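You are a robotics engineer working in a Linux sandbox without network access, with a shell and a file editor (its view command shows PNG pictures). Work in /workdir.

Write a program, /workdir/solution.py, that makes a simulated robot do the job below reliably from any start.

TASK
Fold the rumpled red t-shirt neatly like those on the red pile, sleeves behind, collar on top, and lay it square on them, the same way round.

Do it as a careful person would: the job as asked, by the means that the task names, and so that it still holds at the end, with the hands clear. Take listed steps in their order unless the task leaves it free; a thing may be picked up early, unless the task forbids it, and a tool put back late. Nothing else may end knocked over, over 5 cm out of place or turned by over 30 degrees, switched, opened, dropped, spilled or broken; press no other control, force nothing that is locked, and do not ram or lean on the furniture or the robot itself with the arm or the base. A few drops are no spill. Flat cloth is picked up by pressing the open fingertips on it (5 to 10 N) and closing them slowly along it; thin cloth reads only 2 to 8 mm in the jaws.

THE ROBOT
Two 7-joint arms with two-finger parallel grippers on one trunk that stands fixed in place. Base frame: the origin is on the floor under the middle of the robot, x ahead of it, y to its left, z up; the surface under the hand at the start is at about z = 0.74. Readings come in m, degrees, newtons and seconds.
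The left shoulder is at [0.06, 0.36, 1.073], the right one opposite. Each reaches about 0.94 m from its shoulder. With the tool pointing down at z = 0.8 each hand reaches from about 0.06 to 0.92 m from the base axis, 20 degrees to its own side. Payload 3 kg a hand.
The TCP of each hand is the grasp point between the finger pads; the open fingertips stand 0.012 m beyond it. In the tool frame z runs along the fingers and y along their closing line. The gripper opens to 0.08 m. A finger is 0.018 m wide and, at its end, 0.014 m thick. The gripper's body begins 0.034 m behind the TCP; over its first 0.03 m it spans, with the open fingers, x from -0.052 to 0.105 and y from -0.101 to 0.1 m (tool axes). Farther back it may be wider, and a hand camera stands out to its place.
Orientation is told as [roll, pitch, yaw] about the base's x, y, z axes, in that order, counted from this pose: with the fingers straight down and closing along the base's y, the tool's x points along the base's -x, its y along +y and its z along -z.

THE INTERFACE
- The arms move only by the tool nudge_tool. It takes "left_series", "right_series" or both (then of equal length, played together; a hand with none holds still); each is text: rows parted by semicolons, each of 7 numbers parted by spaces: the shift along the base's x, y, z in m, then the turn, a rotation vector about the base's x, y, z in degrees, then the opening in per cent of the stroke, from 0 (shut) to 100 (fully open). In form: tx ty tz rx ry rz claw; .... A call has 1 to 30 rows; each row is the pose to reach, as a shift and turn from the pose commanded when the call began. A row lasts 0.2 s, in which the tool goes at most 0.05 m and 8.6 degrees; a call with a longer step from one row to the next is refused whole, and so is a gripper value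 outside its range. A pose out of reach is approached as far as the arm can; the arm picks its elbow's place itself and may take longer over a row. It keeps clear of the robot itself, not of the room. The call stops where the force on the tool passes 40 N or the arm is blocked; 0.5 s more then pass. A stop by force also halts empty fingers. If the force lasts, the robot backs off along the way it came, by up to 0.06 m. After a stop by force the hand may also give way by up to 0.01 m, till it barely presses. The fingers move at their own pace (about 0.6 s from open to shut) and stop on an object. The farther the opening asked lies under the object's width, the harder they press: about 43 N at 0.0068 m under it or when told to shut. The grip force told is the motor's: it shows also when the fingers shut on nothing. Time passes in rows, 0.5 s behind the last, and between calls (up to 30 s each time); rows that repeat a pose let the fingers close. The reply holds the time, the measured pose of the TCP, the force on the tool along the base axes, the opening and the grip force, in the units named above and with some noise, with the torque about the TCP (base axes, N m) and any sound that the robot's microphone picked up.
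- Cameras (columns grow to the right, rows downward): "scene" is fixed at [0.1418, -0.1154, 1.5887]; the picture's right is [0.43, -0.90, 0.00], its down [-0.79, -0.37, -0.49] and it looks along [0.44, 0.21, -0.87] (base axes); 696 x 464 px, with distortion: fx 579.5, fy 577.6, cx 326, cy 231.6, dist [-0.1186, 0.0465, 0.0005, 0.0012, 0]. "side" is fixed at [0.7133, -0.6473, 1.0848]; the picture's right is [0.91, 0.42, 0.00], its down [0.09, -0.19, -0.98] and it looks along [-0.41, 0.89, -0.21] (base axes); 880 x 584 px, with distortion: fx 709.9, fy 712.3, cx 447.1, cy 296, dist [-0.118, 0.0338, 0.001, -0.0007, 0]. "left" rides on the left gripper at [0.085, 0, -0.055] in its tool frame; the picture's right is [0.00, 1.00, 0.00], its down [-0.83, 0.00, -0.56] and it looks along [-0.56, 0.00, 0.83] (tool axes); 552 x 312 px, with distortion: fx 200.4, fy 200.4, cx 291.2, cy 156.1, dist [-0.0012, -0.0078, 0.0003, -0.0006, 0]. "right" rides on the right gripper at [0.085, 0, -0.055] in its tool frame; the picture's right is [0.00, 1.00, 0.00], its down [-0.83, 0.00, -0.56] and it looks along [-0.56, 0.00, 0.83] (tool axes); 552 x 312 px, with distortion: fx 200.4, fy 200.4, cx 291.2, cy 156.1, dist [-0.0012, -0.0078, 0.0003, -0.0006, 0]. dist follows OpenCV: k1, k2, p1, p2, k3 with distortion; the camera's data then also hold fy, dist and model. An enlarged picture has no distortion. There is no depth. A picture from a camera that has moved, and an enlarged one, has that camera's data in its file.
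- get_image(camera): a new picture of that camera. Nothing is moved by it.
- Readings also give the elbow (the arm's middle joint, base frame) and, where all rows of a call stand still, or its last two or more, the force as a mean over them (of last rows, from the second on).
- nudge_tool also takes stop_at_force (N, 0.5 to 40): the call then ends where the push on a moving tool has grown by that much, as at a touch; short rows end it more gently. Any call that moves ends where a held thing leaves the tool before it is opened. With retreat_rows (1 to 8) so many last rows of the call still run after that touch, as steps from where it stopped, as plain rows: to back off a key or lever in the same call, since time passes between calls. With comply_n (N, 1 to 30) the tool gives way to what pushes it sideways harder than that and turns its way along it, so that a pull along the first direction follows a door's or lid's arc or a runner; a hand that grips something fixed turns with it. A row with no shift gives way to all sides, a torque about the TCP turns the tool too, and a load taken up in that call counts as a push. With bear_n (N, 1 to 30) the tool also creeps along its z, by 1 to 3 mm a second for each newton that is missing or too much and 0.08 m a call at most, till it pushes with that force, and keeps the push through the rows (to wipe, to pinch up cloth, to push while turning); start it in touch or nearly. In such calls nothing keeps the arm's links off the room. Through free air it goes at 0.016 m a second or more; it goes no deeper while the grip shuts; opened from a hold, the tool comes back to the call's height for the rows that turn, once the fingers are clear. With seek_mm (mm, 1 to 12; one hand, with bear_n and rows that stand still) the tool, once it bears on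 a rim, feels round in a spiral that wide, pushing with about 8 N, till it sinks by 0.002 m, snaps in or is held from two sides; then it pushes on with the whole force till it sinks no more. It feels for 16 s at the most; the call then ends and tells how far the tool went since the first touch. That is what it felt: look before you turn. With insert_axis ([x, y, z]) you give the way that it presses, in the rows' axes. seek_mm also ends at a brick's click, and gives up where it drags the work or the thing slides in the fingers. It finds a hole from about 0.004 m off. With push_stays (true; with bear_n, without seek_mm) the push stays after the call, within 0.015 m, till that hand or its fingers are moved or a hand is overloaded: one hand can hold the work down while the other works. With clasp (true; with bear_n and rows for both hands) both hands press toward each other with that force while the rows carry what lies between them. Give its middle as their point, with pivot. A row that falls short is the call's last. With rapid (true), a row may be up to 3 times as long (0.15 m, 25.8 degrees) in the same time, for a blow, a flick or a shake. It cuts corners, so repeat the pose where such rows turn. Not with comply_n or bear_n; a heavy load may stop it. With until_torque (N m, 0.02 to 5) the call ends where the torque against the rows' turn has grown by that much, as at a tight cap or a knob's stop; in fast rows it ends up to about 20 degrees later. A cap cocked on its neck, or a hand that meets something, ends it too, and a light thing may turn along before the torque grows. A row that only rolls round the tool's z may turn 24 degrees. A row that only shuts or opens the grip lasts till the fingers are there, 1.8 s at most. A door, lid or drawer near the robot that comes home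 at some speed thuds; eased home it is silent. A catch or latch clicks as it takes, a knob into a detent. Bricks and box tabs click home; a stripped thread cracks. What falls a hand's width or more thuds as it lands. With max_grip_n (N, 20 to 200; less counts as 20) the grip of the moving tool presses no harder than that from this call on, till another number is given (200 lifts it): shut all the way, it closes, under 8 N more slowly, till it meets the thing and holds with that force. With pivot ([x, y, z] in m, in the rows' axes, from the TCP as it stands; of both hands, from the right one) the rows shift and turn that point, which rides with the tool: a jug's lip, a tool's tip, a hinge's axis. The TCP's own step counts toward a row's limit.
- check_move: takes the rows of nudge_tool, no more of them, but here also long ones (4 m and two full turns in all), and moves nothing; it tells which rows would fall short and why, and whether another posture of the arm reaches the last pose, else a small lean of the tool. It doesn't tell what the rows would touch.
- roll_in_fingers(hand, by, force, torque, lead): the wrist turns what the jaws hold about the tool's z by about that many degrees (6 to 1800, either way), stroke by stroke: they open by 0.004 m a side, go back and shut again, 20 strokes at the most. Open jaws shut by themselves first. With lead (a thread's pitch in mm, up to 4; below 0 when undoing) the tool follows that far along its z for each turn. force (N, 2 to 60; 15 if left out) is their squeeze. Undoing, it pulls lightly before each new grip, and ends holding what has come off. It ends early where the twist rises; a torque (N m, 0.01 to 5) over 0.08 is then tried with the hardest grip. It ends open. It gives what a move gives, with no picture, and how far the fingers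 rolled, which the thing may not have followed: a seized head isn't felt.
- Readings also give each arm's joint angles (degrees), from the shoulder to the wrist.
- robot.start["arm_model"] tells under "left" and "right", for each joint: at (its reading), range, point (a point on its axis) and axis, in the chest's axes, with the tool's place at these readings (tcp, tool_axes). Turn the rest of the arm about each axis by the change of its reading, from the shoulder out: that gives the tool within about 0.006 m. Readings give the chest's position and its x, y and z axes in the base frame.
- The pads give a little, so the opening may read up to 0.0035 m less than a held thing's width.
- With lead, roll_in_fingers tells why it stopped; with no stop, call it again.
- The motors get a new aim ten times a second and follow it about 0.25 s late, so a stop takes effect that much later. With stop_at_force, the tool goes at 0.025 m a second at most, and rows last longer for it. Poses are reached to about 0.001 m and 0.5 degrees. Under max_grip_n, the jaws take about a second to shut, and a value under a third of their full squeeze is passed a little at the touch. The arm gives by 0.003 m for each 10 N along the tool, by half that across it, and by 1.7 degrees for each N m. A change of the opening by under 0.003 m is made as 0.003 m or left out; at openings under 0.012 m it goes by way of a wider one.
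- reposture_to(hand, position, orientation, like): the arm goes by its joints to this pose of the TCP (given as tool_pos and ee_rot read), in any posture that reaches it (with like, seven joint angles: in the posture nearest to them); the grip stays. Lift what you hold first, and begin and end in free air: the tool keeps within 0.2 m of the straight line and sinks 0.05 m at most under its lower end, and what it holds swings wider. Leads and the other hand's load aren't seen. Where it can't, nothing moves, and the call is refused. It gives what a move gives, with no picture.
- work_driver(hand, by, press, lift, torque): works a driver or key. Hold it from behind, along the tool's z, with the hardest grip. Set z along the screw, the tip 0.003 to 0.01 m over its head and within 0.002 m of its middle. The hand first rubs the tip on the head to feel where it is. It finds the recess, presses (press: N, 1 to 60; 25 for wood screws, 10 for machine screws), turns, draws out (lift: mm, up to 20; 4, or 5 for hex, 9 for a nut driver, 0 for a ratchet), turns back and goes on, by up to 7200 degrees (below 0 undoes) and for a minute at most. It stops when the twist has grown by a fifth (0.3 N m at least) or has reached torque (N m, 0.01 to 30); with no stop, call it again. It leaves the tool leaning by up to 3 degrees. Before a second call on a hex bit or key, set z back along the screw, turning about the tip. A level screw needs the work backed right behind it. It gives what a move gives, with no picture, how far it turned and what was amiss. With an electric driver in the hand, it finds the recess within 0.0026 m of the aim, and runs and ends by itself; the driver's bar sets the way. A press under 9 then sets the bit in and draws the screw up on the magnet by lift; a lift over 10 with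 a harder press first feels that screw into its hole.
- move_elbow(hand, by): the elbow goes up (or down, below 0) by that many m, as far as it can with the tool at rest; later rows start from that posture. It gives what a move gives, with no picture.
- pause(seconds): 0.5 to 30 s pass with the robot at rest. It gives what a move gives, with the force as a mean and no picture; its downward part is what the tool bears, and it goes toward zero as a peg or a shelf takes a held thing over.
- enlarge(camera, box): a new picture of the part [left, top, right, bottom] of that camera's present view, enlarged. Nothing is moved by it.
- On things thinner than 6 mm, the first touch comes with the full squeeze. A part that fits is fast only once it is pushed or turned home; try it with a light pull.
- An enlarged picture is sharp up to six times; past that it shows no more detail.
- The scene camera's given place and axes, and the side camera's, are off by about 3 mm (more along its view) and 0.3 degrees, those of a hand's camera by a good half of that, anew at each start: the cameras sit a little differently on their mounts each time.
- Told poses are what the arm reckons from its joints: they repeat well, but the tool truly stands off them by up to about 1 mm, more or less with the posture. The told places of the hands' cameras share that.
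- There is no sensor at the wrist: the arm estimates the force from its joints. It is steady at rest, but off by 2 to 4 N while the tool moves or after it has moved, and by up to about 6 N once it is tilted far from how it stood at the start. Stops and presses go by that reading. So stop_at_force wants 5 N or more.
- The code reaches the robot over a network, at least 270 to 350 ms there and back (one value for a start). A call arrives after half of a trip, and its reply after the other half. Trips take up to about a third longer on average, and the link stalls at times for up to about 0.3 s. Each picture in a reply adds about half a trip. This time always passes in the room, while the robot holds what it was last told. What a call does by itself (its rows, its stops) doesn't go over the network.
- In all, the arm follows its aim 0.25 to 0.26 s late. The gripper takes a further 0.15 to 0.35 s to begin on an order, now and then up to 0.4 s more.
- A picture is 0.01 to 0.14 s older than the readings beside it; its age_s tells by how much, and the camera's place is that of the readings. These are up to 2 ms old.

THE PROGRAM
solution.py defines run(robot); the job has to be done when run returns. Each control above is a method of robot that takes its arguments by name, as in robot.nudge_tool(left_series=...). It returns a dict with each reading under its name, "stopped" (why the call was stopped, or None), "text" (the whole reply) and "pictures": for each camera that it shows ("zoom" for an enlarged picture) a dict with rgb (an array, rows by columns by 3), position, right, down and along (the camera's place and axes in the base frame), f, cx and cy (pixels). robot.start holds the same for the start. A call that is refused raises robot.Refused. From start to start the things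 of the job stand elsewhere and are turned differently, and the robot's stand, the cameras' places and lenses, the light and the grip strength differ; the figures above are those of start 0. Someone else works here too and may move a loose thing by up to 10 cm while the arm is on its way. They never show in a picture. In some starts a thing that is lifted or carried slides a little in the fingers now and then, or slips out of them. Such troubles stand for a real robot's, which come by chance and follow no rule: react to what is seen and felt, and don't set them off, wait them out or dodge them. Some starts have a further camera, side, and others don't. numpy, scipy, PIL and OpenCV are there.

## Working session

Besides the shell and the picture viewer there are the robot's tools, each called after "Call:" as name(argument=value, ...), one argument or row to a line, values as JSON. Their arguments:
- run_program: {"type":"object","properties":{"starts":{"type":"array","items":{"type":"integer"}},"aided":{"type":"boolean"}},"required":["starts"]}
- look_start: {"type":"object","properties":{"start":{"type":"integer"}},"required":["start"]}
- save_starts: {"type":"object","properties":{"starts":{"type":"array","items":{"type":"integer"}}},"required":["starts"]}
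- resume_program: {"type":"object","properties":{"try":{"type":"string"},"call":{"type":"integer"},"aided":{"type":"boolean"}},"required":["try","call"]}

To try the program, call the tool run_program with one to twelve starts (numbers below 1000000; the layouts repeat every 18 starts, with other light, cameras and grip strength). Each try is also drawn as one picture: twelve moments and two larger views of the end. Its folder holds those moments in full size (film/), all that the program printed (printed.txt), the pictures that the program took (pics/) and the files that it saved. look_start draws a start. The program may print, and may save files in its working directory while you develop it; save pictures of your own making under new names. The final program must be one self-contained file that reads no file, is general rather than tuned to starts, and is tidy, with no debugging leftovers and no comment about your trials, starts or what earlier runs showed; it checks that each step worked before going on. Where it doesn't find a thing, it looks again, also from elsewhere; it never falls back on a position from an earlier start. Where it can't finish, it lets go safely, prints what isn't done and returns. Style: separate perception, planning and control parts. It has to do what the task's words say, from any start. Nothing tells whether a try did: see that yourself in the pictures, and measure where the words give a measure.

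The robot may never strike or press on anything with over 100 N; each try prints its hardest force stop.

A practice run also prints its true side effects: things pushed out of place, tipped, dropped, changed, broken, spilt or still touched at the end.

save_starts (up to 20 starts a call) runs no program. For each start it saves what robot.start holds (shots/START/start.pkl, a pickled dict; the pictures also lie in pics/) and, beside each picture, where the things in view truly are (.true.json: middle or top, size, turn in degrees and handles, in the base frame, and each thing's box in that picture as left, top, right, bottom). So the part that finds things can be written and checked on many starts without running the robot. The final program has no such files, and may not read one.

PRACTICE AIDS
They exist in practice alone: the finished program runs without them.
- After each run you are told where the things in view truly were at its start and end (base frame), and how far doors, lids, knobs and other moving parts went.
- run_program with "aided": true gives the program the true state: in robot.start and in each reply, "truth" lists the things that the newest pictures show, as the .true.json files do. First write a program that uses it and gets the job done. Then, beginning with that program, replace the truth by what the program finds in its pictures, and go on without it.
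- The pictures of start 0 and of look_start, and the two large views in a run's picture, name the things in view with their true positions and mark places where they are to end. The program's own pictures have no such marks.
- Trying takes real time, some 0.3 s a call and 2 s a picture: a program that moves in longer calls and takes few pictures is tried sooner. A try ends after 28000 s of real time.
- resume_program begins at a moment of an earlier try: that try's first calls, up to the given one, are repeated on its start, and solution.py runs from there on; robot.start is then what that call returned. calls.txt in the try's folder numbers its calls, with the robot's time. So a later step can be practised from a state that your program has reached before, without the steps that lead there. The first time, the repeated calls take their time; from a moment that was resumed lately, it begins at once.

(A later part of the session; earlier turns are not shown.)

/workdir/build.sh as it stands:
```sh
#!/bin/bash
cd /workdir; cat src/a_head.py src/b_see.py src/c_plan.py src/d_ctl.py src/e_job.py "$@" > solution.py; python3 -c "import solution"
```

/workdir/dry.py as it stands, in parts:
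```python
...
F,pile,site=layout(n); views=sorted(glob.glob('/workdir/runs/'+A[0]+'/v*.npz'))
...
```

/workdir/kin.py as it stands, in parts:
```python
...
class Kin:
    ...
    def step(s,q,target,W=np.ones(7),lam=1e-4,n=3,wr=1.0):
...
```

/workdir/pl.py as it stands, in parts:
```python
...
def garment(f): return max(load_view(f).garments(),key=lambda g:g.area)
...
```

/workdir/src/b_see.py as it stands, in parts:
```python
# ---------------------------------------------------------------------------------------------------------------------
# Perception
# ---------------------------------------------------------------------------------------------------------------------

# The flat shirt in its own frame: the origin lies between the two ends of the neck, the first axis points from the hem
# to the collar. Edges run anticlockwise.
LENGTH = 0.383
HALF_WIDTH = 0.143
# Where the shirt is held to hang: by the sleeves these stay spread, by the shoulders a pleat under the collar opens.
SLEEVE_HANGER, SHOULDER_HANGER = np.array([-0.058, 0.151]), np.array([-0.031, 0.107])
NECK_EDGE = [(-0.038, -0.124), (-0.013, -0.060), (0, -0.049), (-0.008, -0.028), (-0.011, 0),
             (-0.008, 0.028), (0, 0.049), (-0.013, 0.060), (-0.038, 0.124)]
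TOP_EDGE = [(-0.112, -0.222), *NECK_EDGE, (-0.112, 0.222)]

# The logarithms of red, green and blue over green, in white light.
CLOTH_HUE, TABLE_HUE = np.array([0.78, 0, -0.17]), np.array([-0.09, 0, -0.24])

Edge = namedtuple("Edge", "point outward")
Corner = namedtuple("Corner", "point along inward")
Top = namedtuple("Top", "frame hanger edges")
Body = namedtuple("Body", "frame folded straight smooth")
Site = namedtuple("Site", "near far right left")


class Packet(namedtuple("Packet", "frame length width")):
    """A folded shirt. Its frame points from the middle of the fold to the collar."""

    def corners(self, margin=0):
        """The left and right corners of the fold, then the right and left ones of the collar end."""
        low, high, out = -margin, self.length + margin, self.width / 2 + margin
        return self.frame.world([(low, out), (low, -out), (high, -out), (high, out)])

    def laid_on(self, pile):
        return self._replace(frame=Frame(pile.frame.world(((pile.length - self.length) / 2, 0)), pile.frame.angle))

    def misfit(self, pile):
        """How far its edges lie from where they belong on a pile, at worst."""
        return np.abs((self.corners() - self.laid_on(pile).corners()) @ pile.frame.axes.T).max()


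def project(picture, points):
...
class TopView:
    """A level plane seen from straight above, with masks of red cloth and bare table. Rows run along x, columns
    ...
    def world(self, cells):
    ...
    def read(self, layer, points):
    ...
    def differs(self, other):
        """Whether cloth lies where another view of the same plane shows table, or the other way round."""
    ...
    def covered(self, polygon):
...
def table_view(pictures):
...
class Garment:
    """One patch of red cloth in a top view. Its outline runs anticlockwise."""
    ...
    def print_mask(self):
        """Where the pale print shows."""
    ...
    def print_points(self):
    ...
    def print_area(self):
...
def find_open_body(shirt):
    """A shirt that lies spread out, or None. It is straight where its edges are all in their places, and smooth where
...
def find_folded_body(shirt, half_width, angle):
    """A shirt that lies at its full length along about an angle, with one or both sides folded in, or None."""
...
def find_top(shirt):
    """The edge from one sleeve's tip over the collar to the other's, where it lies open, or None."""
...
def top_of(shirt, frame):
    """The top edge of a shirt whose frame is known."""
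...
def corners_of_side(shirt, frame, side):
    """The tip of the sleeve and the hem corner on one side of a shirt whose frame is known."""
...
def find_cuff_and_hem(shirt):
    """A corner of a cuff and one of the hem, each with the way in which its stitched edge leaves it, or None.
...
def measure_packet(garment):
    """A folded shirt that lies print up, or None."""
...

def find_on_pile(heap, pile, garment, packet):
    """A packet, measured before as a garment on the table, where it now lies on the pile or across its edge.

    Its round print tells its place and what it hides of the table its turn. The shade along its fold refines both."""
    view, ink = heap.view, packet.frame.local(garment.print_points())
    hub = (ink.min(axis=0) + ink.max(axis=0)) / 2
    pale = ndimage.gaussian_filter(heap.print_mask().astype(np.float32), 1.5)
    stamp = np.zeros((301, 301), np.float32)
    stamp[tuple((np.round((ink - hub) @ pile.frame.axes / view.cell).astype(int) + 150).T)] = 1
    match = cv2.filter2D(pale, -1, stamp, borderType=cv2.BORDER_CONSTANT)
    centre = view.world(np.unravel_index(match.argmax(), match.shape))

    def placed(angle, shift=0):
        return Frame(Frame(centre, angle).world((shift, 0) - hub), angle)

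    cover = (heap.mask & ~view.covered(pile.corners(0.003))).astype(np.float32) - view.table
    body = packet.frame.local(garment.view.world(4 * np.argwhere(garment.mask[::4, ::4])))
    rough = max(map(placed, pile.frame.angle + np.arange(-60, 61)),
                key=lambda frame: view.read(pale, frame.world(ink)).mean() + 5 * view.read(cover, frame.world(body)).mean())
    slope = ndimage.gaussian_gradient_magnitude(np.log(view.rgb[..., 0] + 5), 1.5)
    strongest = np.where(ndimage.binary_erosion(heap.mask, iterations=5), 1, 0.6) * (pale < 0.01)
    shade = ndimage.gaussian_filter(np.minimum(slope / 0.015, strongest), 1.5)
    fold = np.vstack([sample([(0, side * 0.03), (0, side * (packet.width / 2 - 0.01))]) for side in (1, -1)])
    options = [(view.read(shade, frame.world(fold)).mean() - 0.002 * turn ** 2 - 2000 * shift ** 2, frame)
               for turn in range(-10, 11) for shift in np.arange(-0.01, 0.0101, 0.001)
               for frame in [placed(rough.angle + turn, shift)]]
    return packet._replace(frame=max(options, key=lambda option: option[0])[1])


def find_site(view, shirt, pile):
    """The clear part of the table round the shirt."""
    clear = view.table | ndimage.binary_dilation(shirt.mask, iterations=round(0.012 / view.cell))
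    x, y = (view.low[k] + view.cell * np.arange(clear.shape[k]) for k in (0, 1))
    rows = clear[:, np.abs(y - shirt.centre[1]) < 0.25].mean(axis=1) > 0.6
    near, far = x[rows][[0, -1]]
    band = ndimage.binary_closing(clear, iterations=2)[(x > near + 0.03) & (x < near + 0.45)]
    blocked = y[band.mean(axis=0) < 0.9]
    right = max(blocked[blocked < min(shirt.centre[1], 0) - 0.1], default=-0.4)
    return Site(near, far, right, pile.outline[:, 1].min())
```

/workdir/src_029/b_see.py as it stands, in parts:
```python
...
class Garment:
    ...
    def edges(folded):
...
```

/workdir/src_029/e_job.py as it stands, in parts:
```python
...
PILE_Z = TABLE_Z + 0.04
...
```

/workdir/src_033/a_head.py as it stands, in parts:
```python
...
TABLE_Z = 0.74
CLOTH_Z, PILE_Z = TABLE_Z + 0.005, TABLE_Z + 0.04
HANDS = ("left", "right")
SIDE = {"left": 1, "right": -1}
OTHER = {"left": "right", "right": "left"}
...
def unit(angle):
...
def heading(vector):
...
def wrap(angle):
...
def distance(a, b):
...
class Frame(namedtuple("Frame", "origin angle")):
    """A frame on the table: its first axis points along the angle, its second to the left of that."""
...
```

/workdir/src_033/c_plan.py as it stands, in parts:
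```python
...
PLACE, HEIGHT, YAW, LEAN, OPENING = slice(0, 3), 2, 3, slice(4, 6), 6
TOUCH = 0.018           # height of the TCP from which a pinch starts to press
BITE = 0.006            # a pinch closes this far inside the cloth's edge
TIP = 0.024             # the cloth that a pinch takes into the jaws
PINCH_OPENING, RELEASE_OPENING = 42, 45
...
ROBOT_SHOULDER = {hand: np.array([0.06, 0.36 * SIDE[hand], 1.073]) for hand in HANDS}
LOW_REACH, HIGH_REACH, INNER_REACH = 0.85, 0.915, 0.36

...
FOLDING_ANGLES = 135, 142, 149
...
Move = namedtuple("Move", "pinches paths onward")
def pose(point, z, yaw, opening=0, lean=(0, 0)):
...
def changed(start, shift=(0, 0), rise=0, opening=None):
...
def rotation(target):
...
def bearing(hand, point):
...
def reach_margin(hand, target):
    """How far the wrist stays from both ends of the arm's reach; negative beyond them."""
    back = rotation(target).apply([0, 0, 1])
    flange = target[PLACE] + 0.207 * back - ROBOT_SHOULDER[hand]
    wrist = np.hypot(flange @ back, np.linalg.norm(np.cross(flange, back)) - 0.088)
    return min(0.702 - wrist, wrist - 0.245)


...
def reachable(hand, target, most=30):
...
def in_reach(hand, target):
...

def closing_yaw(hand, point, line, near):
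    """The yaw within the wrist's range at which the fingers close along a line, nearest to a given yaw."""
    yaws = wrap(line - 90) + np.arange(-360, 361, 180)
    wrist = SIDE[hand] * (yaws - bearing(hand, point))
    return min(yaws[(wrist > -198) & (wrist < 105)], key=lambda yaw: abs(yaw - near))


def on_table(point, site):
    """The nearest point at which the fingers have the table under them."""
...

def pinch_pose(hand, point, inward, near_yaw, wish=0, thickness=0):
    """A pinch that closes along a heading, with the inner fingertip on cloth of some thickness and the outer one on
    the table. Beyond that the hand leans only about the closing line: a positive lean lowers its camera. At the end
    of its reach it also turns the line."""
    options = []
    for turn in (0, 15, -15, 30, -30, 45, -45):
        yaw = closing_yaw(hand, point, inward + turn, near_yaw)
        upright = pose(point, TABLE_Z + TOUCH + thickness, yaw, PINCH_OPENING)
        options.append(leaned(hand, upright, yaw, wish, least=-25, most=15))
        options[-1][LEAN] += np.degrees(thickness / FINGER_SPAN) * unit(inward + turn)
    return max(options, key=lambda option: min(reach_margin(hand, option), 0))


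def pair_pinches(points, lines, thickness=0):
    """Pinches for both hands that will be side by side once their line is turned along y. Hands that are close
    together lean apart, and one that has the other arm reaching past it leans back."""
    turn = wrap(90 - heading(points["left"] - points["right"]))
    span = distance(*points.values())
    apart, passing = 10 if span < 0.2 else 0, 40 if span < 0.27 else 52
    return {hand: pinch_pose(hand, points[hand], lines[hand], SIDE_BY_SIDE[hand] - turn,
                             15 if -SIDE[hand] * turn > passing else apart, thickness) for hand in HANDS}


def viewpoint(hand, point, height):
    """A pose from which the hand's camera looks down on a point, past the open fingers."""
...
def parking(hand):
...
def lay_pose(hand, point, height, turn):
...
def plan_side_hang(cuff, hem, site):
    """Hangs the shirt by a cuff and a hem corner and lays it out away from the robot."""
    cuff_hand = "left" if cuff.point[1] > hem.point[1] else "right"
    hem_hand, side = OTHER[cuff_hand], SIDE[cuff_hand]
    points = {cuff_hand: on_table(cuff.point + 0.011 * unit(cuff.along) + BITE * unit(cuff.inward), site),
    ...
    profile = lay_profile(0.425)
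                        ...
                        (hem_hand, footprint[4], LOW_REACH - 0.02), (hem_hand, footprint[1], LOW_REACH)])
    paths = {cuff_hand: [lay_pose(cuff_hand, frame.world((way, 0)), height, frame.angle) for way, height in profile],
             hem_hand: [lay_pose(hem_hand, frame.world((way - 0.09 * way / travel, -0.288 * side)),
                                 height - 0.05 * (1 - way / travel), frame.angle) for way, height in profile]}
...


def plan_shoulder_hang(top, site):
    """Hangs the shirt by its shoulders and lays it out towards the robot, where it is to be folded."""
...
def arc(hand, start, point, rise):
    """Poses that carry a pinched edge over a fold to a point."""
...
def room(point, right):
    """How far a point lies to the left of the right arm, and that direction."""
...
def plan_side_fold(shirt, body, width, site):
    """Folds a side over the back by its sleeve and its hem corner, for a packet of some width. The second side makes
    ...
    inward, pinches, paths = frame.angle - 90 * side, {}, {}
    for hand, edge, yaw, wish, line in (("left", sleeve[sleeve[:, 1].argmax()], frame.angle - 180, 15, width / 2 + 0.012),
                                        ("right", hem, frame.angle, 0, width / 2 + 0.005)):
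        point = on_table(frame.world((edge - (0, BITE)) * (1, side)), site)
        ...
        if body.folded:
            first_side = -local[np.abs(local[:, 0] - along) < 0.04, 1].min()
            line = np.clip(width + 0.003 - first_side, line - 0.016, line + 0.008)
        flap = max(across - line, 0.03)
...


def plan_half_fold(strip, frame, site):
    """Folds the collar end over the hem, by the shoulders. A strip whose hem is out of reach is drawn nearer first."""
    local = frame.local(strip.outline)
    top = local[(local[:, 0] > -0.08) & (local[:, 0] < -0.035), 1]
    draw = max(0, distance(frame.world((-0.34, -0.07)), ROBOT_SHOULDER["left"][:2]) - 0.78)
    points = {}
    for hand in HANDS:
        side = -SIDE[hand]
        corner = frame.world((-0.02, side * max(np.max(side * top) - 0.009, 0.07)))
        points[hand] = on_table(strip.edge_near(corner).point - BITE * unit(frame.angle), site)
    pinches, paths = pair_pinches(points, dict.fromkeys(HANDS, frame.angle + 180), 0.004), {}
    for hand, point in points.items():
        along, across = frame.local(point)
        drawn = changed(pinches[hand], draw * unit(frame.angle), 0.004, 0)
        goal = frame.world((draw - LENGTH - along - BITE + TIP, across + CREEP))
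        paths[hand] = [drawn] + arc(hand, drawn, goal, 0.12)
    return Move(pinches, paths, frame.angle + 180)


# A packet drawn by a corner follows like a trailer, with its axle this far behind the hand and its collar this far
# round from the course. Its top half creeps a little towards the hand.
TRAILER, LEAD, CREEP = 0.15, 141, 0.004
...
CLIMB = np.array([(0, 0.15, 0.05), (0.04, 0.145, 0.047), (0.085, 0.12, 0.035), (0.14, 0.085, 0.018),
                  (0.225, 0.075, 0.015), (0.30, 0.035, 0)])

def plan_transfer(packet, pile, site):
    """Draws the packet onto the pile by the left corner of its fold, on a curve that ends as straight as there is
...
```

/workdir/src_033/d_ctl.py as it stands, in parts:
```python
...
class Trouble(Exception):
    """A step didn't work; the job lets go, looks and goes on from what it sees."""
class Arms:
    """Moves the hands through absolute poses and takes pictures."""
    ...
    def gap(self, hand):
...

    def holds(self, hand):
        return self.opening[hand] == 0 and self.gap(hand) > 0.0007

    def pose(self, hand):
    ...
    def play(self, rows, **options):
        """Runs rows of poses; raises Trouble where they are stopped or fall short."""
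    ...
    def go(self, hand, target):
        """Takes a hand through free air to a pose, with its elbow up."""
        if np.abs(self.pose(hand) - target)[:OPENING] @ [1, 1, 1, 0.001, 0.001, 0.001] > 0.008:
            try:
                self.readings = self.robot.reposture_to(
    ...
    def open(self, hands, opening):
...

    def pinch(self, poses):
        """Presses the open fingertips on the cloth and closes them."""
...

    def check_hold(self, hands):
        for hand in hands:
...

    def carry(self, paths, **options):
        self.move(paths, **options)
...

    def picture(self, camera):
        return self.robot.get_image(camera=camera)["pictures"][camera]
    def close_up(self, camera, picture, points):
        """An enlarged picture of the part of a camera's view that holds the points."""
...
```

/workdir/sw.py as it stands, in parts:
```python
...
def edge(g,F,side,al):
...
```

View /workdir/view/a.png

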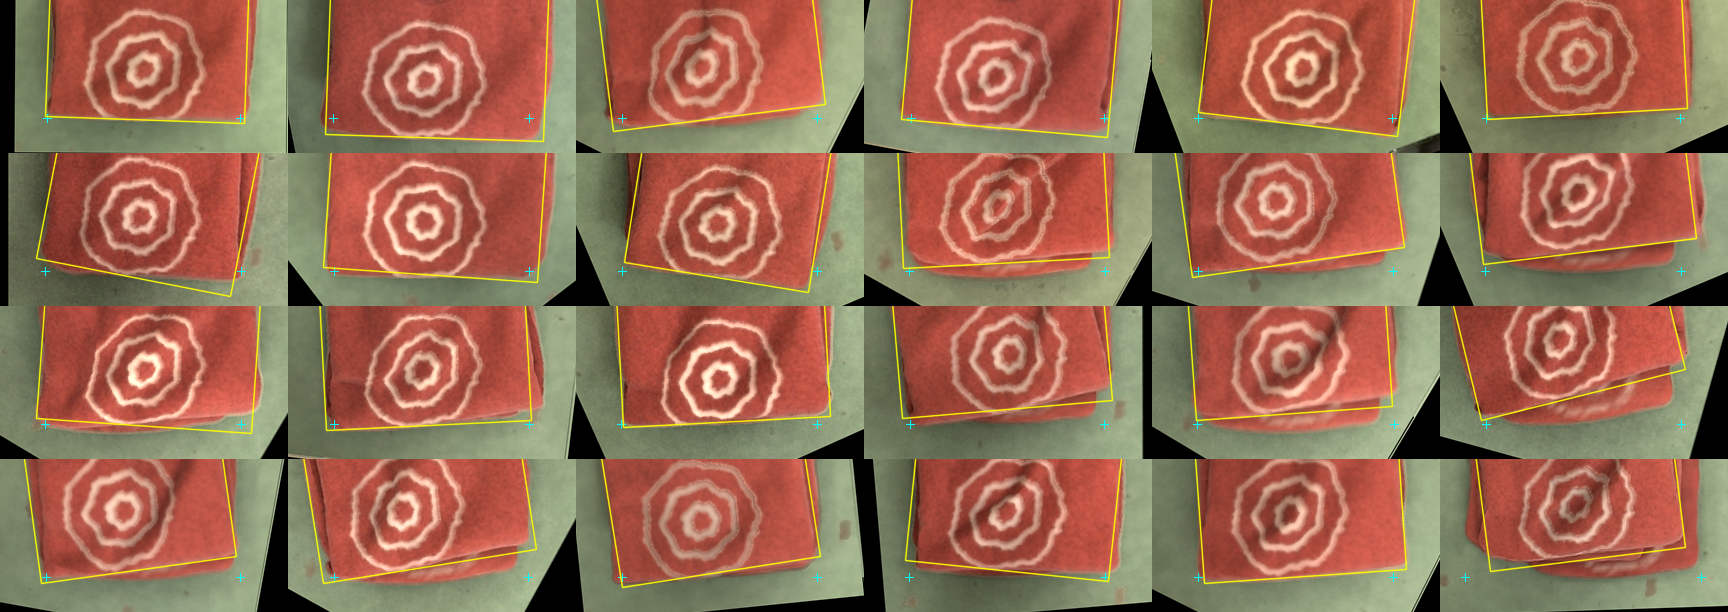

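```bash
cd /workdir && python3 - <<'E'
p='src/b_see.py'; s=open(p).read()
a=s.index('def find_on_pile'); b=s.index('def find_site')
s=s[:a]+'''def find_on_pile(heap, pile, garment, packet):
    """A packet, measured before as a garment on the table, where it now lies on the pile or across its edge. Its round
    print tells its place, and what it hides of the table its turn."""
    view, ink = heap.view, packet.frame.local(garment.print_points())
    hub = (ink.min(axis=0) + ink.max(axis=0)) / 2
    pale = ndimage.gaussian_filter(heap.print_mask().astype(np.float32), 1.5)
    stamp = np.zeros((401, 401), np.float32)
    stamp[tuple((np.round((ink - hub) @ pile.frame.axes / view.cell).astype(int) + 200).T)] = 1
    match = cv2.filter2D(pale, -1, stamp, borderType=cv2.BORDER_CONSTANT)
    centre = view.world(np.unravel_index(match.argmax(), match.shape))
    cover = (heap.mask & ~view.covered(pile.corners(0.003))).astype(np.float32) - view.table
    body = packet.frame.local(garment.view.world(4 * np.argwhere(garment.mask[::4, ::4])))

    def score(frame):
        return view.read(pale, frame.world(ink)).mean() + 5 * view.read(cover, frame.world(body)).mean()

    frames = [Frame(Frame(centre, angle).world(-hub), angle) for angle in pile.frame.angle + np.arange(-60, 61)]
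    return packet._replace(frame=max(frames, key=score))


'''+s[b:]
open(p,'w').write(s)

p='src/c_plan.py'; s=open(p).read()
s=s.replace('''    """How far the wrist stays from both ends of the arm's reach; negative beyond them."""
    back = rotation(target).apply([0, 0, 1])
    flange = target[PLACE] + 0.207 * back - ROBOT_SHOULDER[hand]
    wrist = np.hypot(flange @ back, np.linalg.norm(np.cross(flange, back)) - 0.088)
    return min(0.702 - wrist, wrist - 0.245)
''','''    """How far the arm stays from being stretched, from being folded up and from bending its wrist back; negative
    beyond these limits."""
    back = rotation(target).apply([0, 0, 1])
    flange = target[PLACE] + 0.207 * back - ROBOT_SHOULDER[hand]
    towards = np.array([-flange @ back, np.linalg.norm(np.cross(flange, back)) - 0.088])
    wrist = np.linalg.norm(towards)
    forearm = np.degrees(np.arccos(min((FOREARM ** 2 + wrist ** 2 - UPPER_ARM ** 2) / (2 * FOREARM * wrist), 1)))
    return min(0.702 - wrist, wrist - 0.245, (heading(towards) - forearm - 3) / 500)
''')
s=s.replace('''LOW_REACH, HIGH_REACH, INNER_REACH''','''UPPER_ARM, FOREARM = 0.327, 0.393
LOW_REACH, HIGH_REACH, INNER_REACH''',1)
s=s.replace('''def closing_yaw(''','''def lifted(hand, start, rise):
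    """A pose above another. Close to the shoulder it lies further out, or the elbow would swing back into the room."""
    out = max(0.42 - distance(start[:2], ROBOT_SHOULDER[hand][:2]), 0)
    return in_reach(hand, changed(start, out * unit(bearing(hand, start)), rise))


def closing_yaw(''')
s=s.replace('''def pinch_pose(hand, point, inward, near_yaw, wish=0, thickness=0):''','''def pinch_pose(hand, point, inward, near_yaw, wish=0, thickness=0, floor=TABLE_Z):''')
s=s.replace('''the table. Beyond that the hand leans''','''the floor. Beyond that the hand leans''').replace("upright = pose(point, TABLE_Z + TOUCH + thickness","upright = pose(point, floor + TOUCH + thickness")
s=s.replace('''def pair_pinches(points, lines, thickness=0):''','''def pair_pinches(points, lines):''').replace("else apart, thickness) for hand","else apart) for hand")
s=s.replace('''    paths = {cuff_hand: [lay_pose(cuff_hand''','''    span = min(0.288, 1.3 * distance(*points.values()))
    paths = {cuff_hand: [lay_pose(cuff_hand''').replace("-0.288 * side","-span * side")
s=s.replace("width / 2 + 0.012),","width / 2 + 0.008),").replace("width / 2 + 0.005)):","width / 2 + 0.001)):").replace("line - 0.016, line + 0.008","line - 0.012, line + 0.012")
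a=s.index('def plan_half_fold'); b=s.index('# A packet drawn by')
s=s[:a]+'''def plan_half_fold(strip, frame, site):
    """Folds the collar end over the hem, by the shoulders. A strip whose hem is out of reach is drawn nearer first.
    The hands lean apart, and the left one is turned in to keep its forearm from the right one."""
    local = frame.local(strip.outline)
    top = local[(local[:, 0] > -0.08) & (local[:, 0] < -0.04), 1]
    draw = max(0, distance(frame.world((-0.34, -0.07)), ROBOT_SHOULDER["left"][:2]) - 0.795)
    pinches, paths = {}, {}
    for hand, turn, inset, wish in ("left", -20, 0.011, 15), ("right", 0, 0.016, 10):
        side = -SIDE[hand]
        across = side * max(np.max(side * top) - inset, 0.066)
        along = local[np.abs(local[:, 1] - across) < max(np.abs(local[:, 1] - across).min(), 0.002) + 0.001, 0].max()
        pinches[hand] = pinch_pose(hand, on_table(frame.world((along - BITE, across)), site), frame.angle + 180 + turn,
                                   frame.angle + 90 * SIDE[hand] - 180 - 180 * (hand == "left"), wish, 0.004)
        drawn = changed(pinches[hand], draw * unit(frame.angle), 0.012, 0)
        paths[hand] = [drawn] + arc(hand, drawn, frame.world((draw - LENGTH - along + TIP, across + CREEP)), 0.116)
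    return Move(pinches, paths, frame.angle + 180)


'''+s[b:]
s=s.replace('''frame.angle + 90 * SIDE[hand] - 180 - 180 * (hand == "left"), wish''','''SIDE_BY_SIDE[hand] + frame.angle - 180, wish''')
a=s.index('def plan_transfer')
s=s[:a]+'''def fold_corner(packet, pile, side):
    """The left hand's pinch at a corner of a packet's fold, and where that is to end on the pile."""
    corner = np.array((BITE, side * (packet.width / 2 - 0.015)))
    point = packet.frame.world(corner)
    on_pile = cv2.pointPolygonTest(pile.corners(0.01).astype(np.float32), tuple(point), False) > 0
    pinch = pinch_pose("left", point, packet.frame.angle, packet.frame.angle + 90 * side, thickness=0.009,
                       floor=PILE_Z if on_pile else TABLE_Z)
    return pinch, packet.laid_on(pile).frame.world(corner + (TIP - BITE, 0))


def plan_transfer(packet, pile, site):
    """Draws the packet onto the pile by the left corner of its fold, on a curve that ends as straight as there is
    room for."""
    pinch, end = fold_corner(packet, pile, 1)
    course = pile.frame.angle + LEAD
    first, last = pinch[:2] - TRAILER * unit(packet.frame.angle + LEAD), end - TRAILER * unit(course)

    def holding(point, height, direction):
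        yaw = min(pinch[YAW] + wrap(direction - LEAD - packet.frame.angle), bearing("left", point) + 105)
        return reachable("left", pose(point, TABLE_Z + height, yaw))

    share = np.linspace(0, 1, 31)[:, None]
    for run_up in np.linspace(min(0.3, 0.6 * distance(first, last)), 0.03, 12):
        bend = last - run_up * unit(course)
        track = (1 - share) ** 2 * first + 2 * share * (1 - share) * bend + share ** 2 * last
        directions = heading(((1 - share) * (bend - first) + share * (last - bend)).T)
        to_go = np.r_[np.cumsum(np.linalg.norm(np.diff(track[::-1], axis=0), axis=1))[::-1], 0]
        heights, nearer = (np.interp(to_go, CLIMB[:, 0], CLIMB[:, k]) for k in (1, 2))
        path = [holding(axle + (TRAILER - near) * unit(direction), height, direction)
                for axle, near, height, direction in zip(track, nearer, heights, directions)][2:]
        if all(reach_margin("left", step) >= 0 and step[0] < site.far - 0.13 for step in path):
            break
    path += [holding(end - back * unit(course), height, course) for back, height in ((0.02, 0.11), (0, 0.07))]
    return Move({"left": pinch}, {"left": [changed(pinch, opening=0), *path]}, pile.frame.angle + 180)


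def plan_tug(packet, pile):
    """Draws the corner of the fold that lags most to its place on the pile, or None where pulling doesn't help."""
    lags = packet.laid_on(pile).corners()[:2] - packet.corners()[:2]
    pulls = {side: lag @ unit(pile.frame.angle + side * 150) for side, lag in zip((1, -1), lags)}
    side = max(pulls, key=pulls.get)
    if pulls[side] < 0.012:
        return None
    pinch, end = fold_corner(packet, pile, side)
    goal = pose(end, PILE_Z + 0.03, pinch[YAW] + wrap(pile.frame.angle - packet.frame.angle))
    if P['over']:
        goal = changed(goal, P['over'] * unit(pile.frame.angle + side * 150))
    path = [changed(pinch, rise=0.015, opening=0), changed(goal, rise=0.015), goal]
    return Move({"left": pinch}, {"left": [in_reach("left", step) for step in path]}, pile.frame.angle + 180)


P = dict(over=0.01)


'''
open(p,'w').write(s)

p='src/d_ctl.py'; s=open(p).read()
s=s.replace('''    def holds(self, hand):
        return self.opening[hand] == 0 and self.gap(hand) > 0.0007
''','''    def holds(self, hand, thickness=0.0007):
        return self.opening[hand] == 0 and self.gap(hand) > thickness
''')
s=s.replace('''        if np.abs(self.pose(hand) - target)[:OPENING] @ [1, 1, 1, 0.001, 0.001, 0.001] > 0.008:
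''','''        if self.pose(hand)[HEIGHT] < PILE_Z + 0.05:
            self.move({hand: [lifted(hand, self.pose(hand), 0.09)]})
        if np.abs(self.pose(hand) - target)[:OPENING] @ [1, 1, 1, 0.001, 0.001, 0.001] > 0.008:
''')
a=s.index('    def pinch('); b=s.index('    def check_hold')
s=s[:a]+'''    def pinch(self, poses, middle):
        """Presses the open fingertips on the cloth and closes them. A hand that gets too little tries again, nearer
        to the garment's middle."""
        trying = poses
        for attempt in range(3):
            if attempt:
                self.move({hand: [changed(self.pose(hand), opening=PINCH_OPENING), changed(target, rise=0.02)]
                           for hand, target in trying.items()}, way=0.01)
            self.move({hand: [target] for hand, target in trying.items()}, way=0.035)
            self.play({hand: [self.pose(hand)] * 2 + [changed(self.pose(hand), opening=0)] for hand in trying}, bear_n=7)
            trying = {hand: changed(target, 0.006 * unit(heading(middle - target[:2])))
                      for hand, target in trying.items() if not self.holds(hand, 0.0014)}
            if not trying:
                break
        self.check_hold(poses)

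'''+s[b:]
a=s.index('    def carry('); b=s.index('    def picture(')
s=s[:a]+'''    def carry(self, paths, ends, **options):
        """Moves with cloth in the hands. Where only one of two loses it, the other still takes it to its end pose."""
        try:
            self.move(paths, **options)
            self.check_hold(paths)
        except Trouble:
            if len(paths) == 2 and self.holds("left") != self.holds("right"):
                self.move({hand: [ends[hand]] for hand in paths}, way=0.03)
            raise

    def release(self, hands, onward, stroke):
        """Opens the hands, each about its inner finger, strokes the freed edge flat along a heading, and lifts off."""
        paths = {}
        for hand in hands:
            opened = changed(self.pose(hand), 0.0004 * RELEASE_OPENING * unit(onward), opening=RELEASE_OPENING)
            paths[hand] = [in_reach(hand, changed(opened, way * unit(onward), rise))
                           for way, rise in ((0, 0), (0, 0), (stroke, 0), (stroke, 0.035))]
            paths[hand].append(lifted(hand, paths[hand][-1], 0.055))
        self.move(paths, way=0.02)

    def let_go(self):
        """Opens the hands where they are and takes them up. An arm that was stopped first gets its elbow clear."""
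        for hand in HANDS if self.readings["stopped"] else ():
            with suppress(self.robot.Refused):
                self.readings = self.robot.move_elbow(hand=hand, by=0.15)
        for hand in HANDS:
            with suppress(Trouble):
                self.open([hand], RELEASE_OPENING)
                if self.pose(hand)[HEIGHT] < PILE_Z + 0.1:
                    raised = in_reach(hand, changed(self.pose(hand), rise=0.035))
                    self.move({hand: [raised, lifted(hand, raised, 0.055)]})

'''+s[b:]
open(p,'w').write(s)

open('src/e_job.py','w').write('''# ---------------------------------------------------------------------------------------------------------------------
# The job
# ---------------------------------------------------------------------------------------------------------------------

class Job:
    """Looks, takes the shirt one step further from the state it is seen in, and looks again."""
    ROUNDS = 24
    LOOKOUTS = np.array([(0.55, -0.03), (0.7, 0.1), (0.45, -0.15), (0.45, 0.1)])

    def __init__(self, robot):
        self.arms = Arms(robot)
        self.shirt_at = self.pile_at = self.site = self.pile = None
        self.as_seen = None     # the table in the fixed camera at the last look
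        self.carried = None     # garment and packet, once these are on their way to the pile
        self.hangs = self.alarms = self.tugs = 0
        self.undone = "the shirt and the pile aren't found"

    # Looking

    def pictures_from(self, hand, point, height):
        """Pictures of both hand cameras, the first from above a point."""
        self.arms.go(OTHER[hand], parking(OTHER[hand]))
        self.arms.go(hand, viewpoint(hand, point, height))
        self.arms.open([hand], 100)
        self.as_seen = table_view([self.arms.picture("scene")])
        return [self.arms.picture(hand), self.arms.picture(OTHER[hand])]

    def detail(self, hand, picture, garment, z, without=None):
        """The garment again, from an enlarged picture."""
        low, high = garment.outline.min(axis=0) - 0.03, garment.outline.max(axis=0) + 0.03
        box = np.array([(x, y, z) for x in (low[0], high[0]) for y in (low[1], high[1])])
        garments = TopView([self.arms.close_up(hand, picture, box), picture], z, low, high).garments(without)
        if not garments:
            raise Trouble("the cloth doesn't show in the enlarged picture")
        return garments[0]

    def survey(self):
        """Finds the pile by its print, the shirt, and the clear part of the table."""
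        for lookout in self.LOOKOUTS:
            pictures = self.pictures_from("right", lookout, 0.53)
            garments = table_view(pictures).garments()
            if len(garments) >= 2:
                pile = max(garments, key=Garment.print_area)
                shirt = next(garment for garment in garments if garment is not pile)
                self.shirt_at, self.pile_at = shirt.centre, pile.centre
                self.arms.go("right", parking("right"))
                self.site = find_site(table_view([self.arms.picture("right"), *pictures]), shirt, pile)
                return self.measure_pile()
        raise Trouble("the shirt and the pile aren't both in view")

    def look(self):
        """The shirt from close by. It is looked for where it should be, then from elsewhere."""
        for lookout in self.LOOKOUTS:
            aimed = self.shirt_at
            pictures = self.pictures_from("right", aimed, 0.53)
            view = table_view(pictures)
            pile, *others = sorted(view.garments(), key=lambda g: distance(g.centre, self.pile_at)) or [None]
            if others:
                self.pile_at, self.site = pile.centre, self.site._replace(left=pile.outline[:, 1].min())
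            touched = None if others else self.pile
            shirt = max(others or view.garments(touched), key=lambda g: g.area, default=None)
            self.shirt_at = shirt.centre if shirt else lookout
            if shirt and distance(shirt.centre, aimed) < 0.09:
                return self.detail("right", pictures[0], shirt, CLOTH_Z, touched)
        raise Trouble("the shirt isn't in view")

    def look_at_pile(self, z):
        """The pile's top from close by, and whether another garment lies apart from it."""
        for _ in range(3):
            aimed = self.pile_at
            pictures = self.pictures_from("left", aimed - (0, 0.05), 0.45)
            garments = TopView(pictures[:1], z, aimed - 0.35, aimed + 0.35, 0.002).garments()
            pile = min(garments, key=lambda g: distance(g.centre, aimed), default=None)
            self.pile_at = pile.centre if pile else aimed + (0.05, 0)
            if pile and distance(pile.centre, aimed) < 0.06:
                return self.detail("left", pictures[0], pile, z), len(table_view(pictures).garments()) > 1
        raise Trouble("the pile isn't in view")

    def measure_pile(self):
        pile = measure_packet(self.look_at_pile(PILE_Z - 0.005)[0])
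        if not pile:
            raise Trouble("the pile's edges aren't made out")
        self.pile = pile

    # Steps

    def take(self, pinches, middle):
        """Pinches the cloth, unless something has been moved since the last look."""
        for hand in HANDS:
            if hand not in pinches:
                self.arms.go(hand, parking(hand))
        for hand in sorted(pinches, reverse=True):
            self.arms.go(hand, lifted(hand, pinches[hand], 0.09))
        self.arms.open(pinches, PINCH_OPENING)
        if self.alarms < 3 and self.as_seen.differs(table_view([self.arms.picture("scene")])):
            self.alarms += 1
            raise Trouble("something on the table has been moved")
        self.alarms = 0
        self.arms.pinch(pinches, middle)

    def hang_and_lay(self, shirt, move):
        arms, paths = self.arms, move.paths
        ends = {hand: path[-1] for hand, path in paths.items()}
        self.take(move.pinches, shirt.centre)
        self.shirt_at = np.mean([path[k][:2] for path in paths.values() for k in (0, -1)], axis=0)
        slack = (paths["right"][0] - paths["left"][0])[:2] * 0.055
        arms.carry({hand: [changed(arms.pose(hand), rise=0.11), changed(paths[hand][0], SIDE[hand] * slack)]
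                    for hand in HANDS}, ends)
        arms.carry({hand: paths[hand][:1] for hand in HANDS}, ends, way=0.008, settle=3)
        arms.carry({hand: paths[hand][1:] for hand in HANDS}, ends, way=0.03)
        arms.release(HANDS, move.onward, 0.025)

    def carry_out(self, move, middle, way, stroke):
        """Takes the cloth along the paths and lets it go. A hand that is done first makes way for the other."""
        paths = move.paths
        ends = {hand: path[-1] for hand, path in paths.items()}
        self.take(move.pinches, middle)
        while paths:
            count = min(map(len, paths.values()))
            self.arms.carry({hand: path[:count] for hand, path in paths.items()}, ends, way=way)
            done = [hand for hand in paths if len(paths[hand]) == count]
            self.arms.release(done, move.onward, stroke)
            paths = {hand: path[count:] for hand, path in paths.items() if hand not in done}
            if paths:
                self.arms.go(done[0], parking(done[0]))

    def spread(self, shirt, top, face_down):
        """Hangs the shirt up and lays it out: by its shoulders where that leaves it face down, else by a side."""
        self.undone = "the shirt doesn't lie flat and isn't folded"
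        if top and (abs(wrap(top.frame.angle)) > 90) == face_down:
            self.hangs += 1
            return self.hang_and_lay(shirt, plan_shoulder_hang(top, self.site))
        if top:
            corners = corners_of_side(shirt, top.frame, -1 if (wrap(top.frame.angle) > 0) == face_down else 1)
        else:
            corners = find_cuff_and_hem(shirt)
        if not corners:
            raise Trouble("the shirt shows no corners to lift it by")
        self.hang_and_lay(shirt, plan_side_hang(*corners, self.site))

    def fold(self, shirt, body):
        self.undone = "the shirt is only partly folded"
        if len(body.folded) < 2:
            self.carry_out(plan_side_fold(shirt, body, self.pile.width, self.site), shirt.centre, 0.03, 0.005)
        else:
            self.carry_out(plan_half_fold(shirt, body.frame, self.site), shirt.centre, 0.03, 0.005)
            self.shirt_at = body.frame.world((-0.75 * LENGTH, 0))

    def transfer(self, shirt, packet):
        self.undone = "the folded shirt isn't on the pile"
        self.measure_pile()
        self.carried = shirt, packet
        self.carry_out(plan_transfer(packet, self.pile, self.site), shirt.centre, 0.02, 0)

    def square_up(self, heap):
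        """Checks how the packet lies on the pile and draws it straighter. Tells whether no more is to be done."""
        packet = find_on_pile(heap, self.pile, *self.carried)
        misfit = packet.misfit(self.pile)
        overhang = np.abs(self.pile.frame.local(heap.outline) - (self.pile.length / 2, 0)).max(axis=0) - (
            self.pile.length / 2, self.pile.width / 2)
        self.undone = f"the shirt juts {overhang.max():.3f} m over the pile's edge" if overhang.max() > 0.025 else None
        if misfit > 0.12:
            move = plan_transfer(packet, self.pile, self.site)
        else:
            move = plan_tug(packet, self.pile) if misfit > 0.018 and self.tugs < 3 else None
        if not move:
            return True
        self.tugs += 1
        self.carry_out(move, packet.corners().mean(axis=0), 0.012, 0)
        return False

    def advance(self):
        """Takes the next step. Tells whether no more is to be done."""
        if not self.pile:
            self.survey()
        if self.carried:
            heap, apart = self.look_at_pile(PILE_Z + 0.012)
            if not apart:
                return self.square_up(heap)
        shirt = self.look()
        packet = measure_packet(shirt) if shirt.area < 0.045 else None
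        if packet:
            self.transfer(shirt, packet)
            return False
        self.carried = None
        face_down = shirt.print_area() < 0.0002
        body = find_open_body(shirt) or find_folded_body(shirt, self.pile.width / 2 + 0.003, FOLDING_ANGLES[1])
        top = top_of(shirt, body.frame) if body and not body.folded else find_top(shirt)
        placed = body and face_down and abs(wrap(body.frame.angle - FOLDING_ANGLES[1])) < 20
        if placed and (body.smooth or body.straight and (self.hangs >= 4 or over_edge(top, self.site))):
            self.fold(shirt, body)
        else:
            self.spread(shirt, top, face_down)
        return False

    def run(self):
        for _ in range(self.ROUNDS):
            try:
                if self.advance():
                    break
            except Trouble as trouble:
                print(f"Letting go to look again: {trouble}.")
                self.arms.let_go()
        for hand in HANDS:
            with suppress(Trouble):
                self.arms.go(hand, parking(hand))
        print(f"Not done: {self.undone}." if self.undone else "The shirt lies folded on the pile.")


def run(robot):
    Job(robot).run()
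''')
p='src/c_plan.py'; s=open(p).read()
s=s.replace('''def pinch_pose(''','''def over_edge(top, site):
    """Whether a shoulder lies too close to the table's edge to be pinched."""
    return min(edge.point[0] for edge in top.edges.values()) < site.near + 0.005


def pinch_pose(''',1)
open(p,'w').write(s)
E
cat dry.py; ./build.sh dev/dbg.py
```

```text
# dry.py run_dir layout : runs solution.py against the kinematic fake, with looks taken from saved views
import sys,os
A=sys.argv[1:]; sys.argv=['x']
exec(open('/workdir/fake.py').read().split("VERB=")[0]); VERB=False
import solution as S
n=int(A[1]); r=Fake(n); r.start['pictures']=pickle.load(open(f'shots/{n}/start.pkl','rb'))['pictures']
_rd=r.read
def rd():
    x=_rd()
    for h in HANDS: x[h+'_wrist_force']=[0,0,0]
    return x
r.read=rd
F,pile,site=layout(n); views=sorted(glob.glob('/workdir/runs/'+A[0]+'/v*.npz'))
def G(f):
    z=np.load(f); v=S.TopView.__new__(S.TopView); v.low=z['low']; v.cell=0.001; v.rgb=z['rgb'].astype(np.float32); v.red=z['red']; v.table=z['table']; return max(v.garments(),key=lambda g:g.area)
pv=views.pop(1); it=iter(views)
def look(s,*a,**k):
    s.site=S.Site(*site); s.pile_at=pile.frame.origin; s.aim('right',s.shirt_at,0.53); return G(next(it))
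S.Job.look=look; S.Arms.picture=lambda *a:None
def lp(s,*a,**k):
    s.aim('left',s.pile_at,0.45); return S.measure_packet(G(pv))
S.Job.look_at_pile=lp
os.makedirs('/tmp/dry',exist_ok=True); os.chdir('/tmp/dry'); open('log.txt','w')
S.run(r); os.system("grep -E '^>|EXC|Error' log.txt | cut -c1-110")
```

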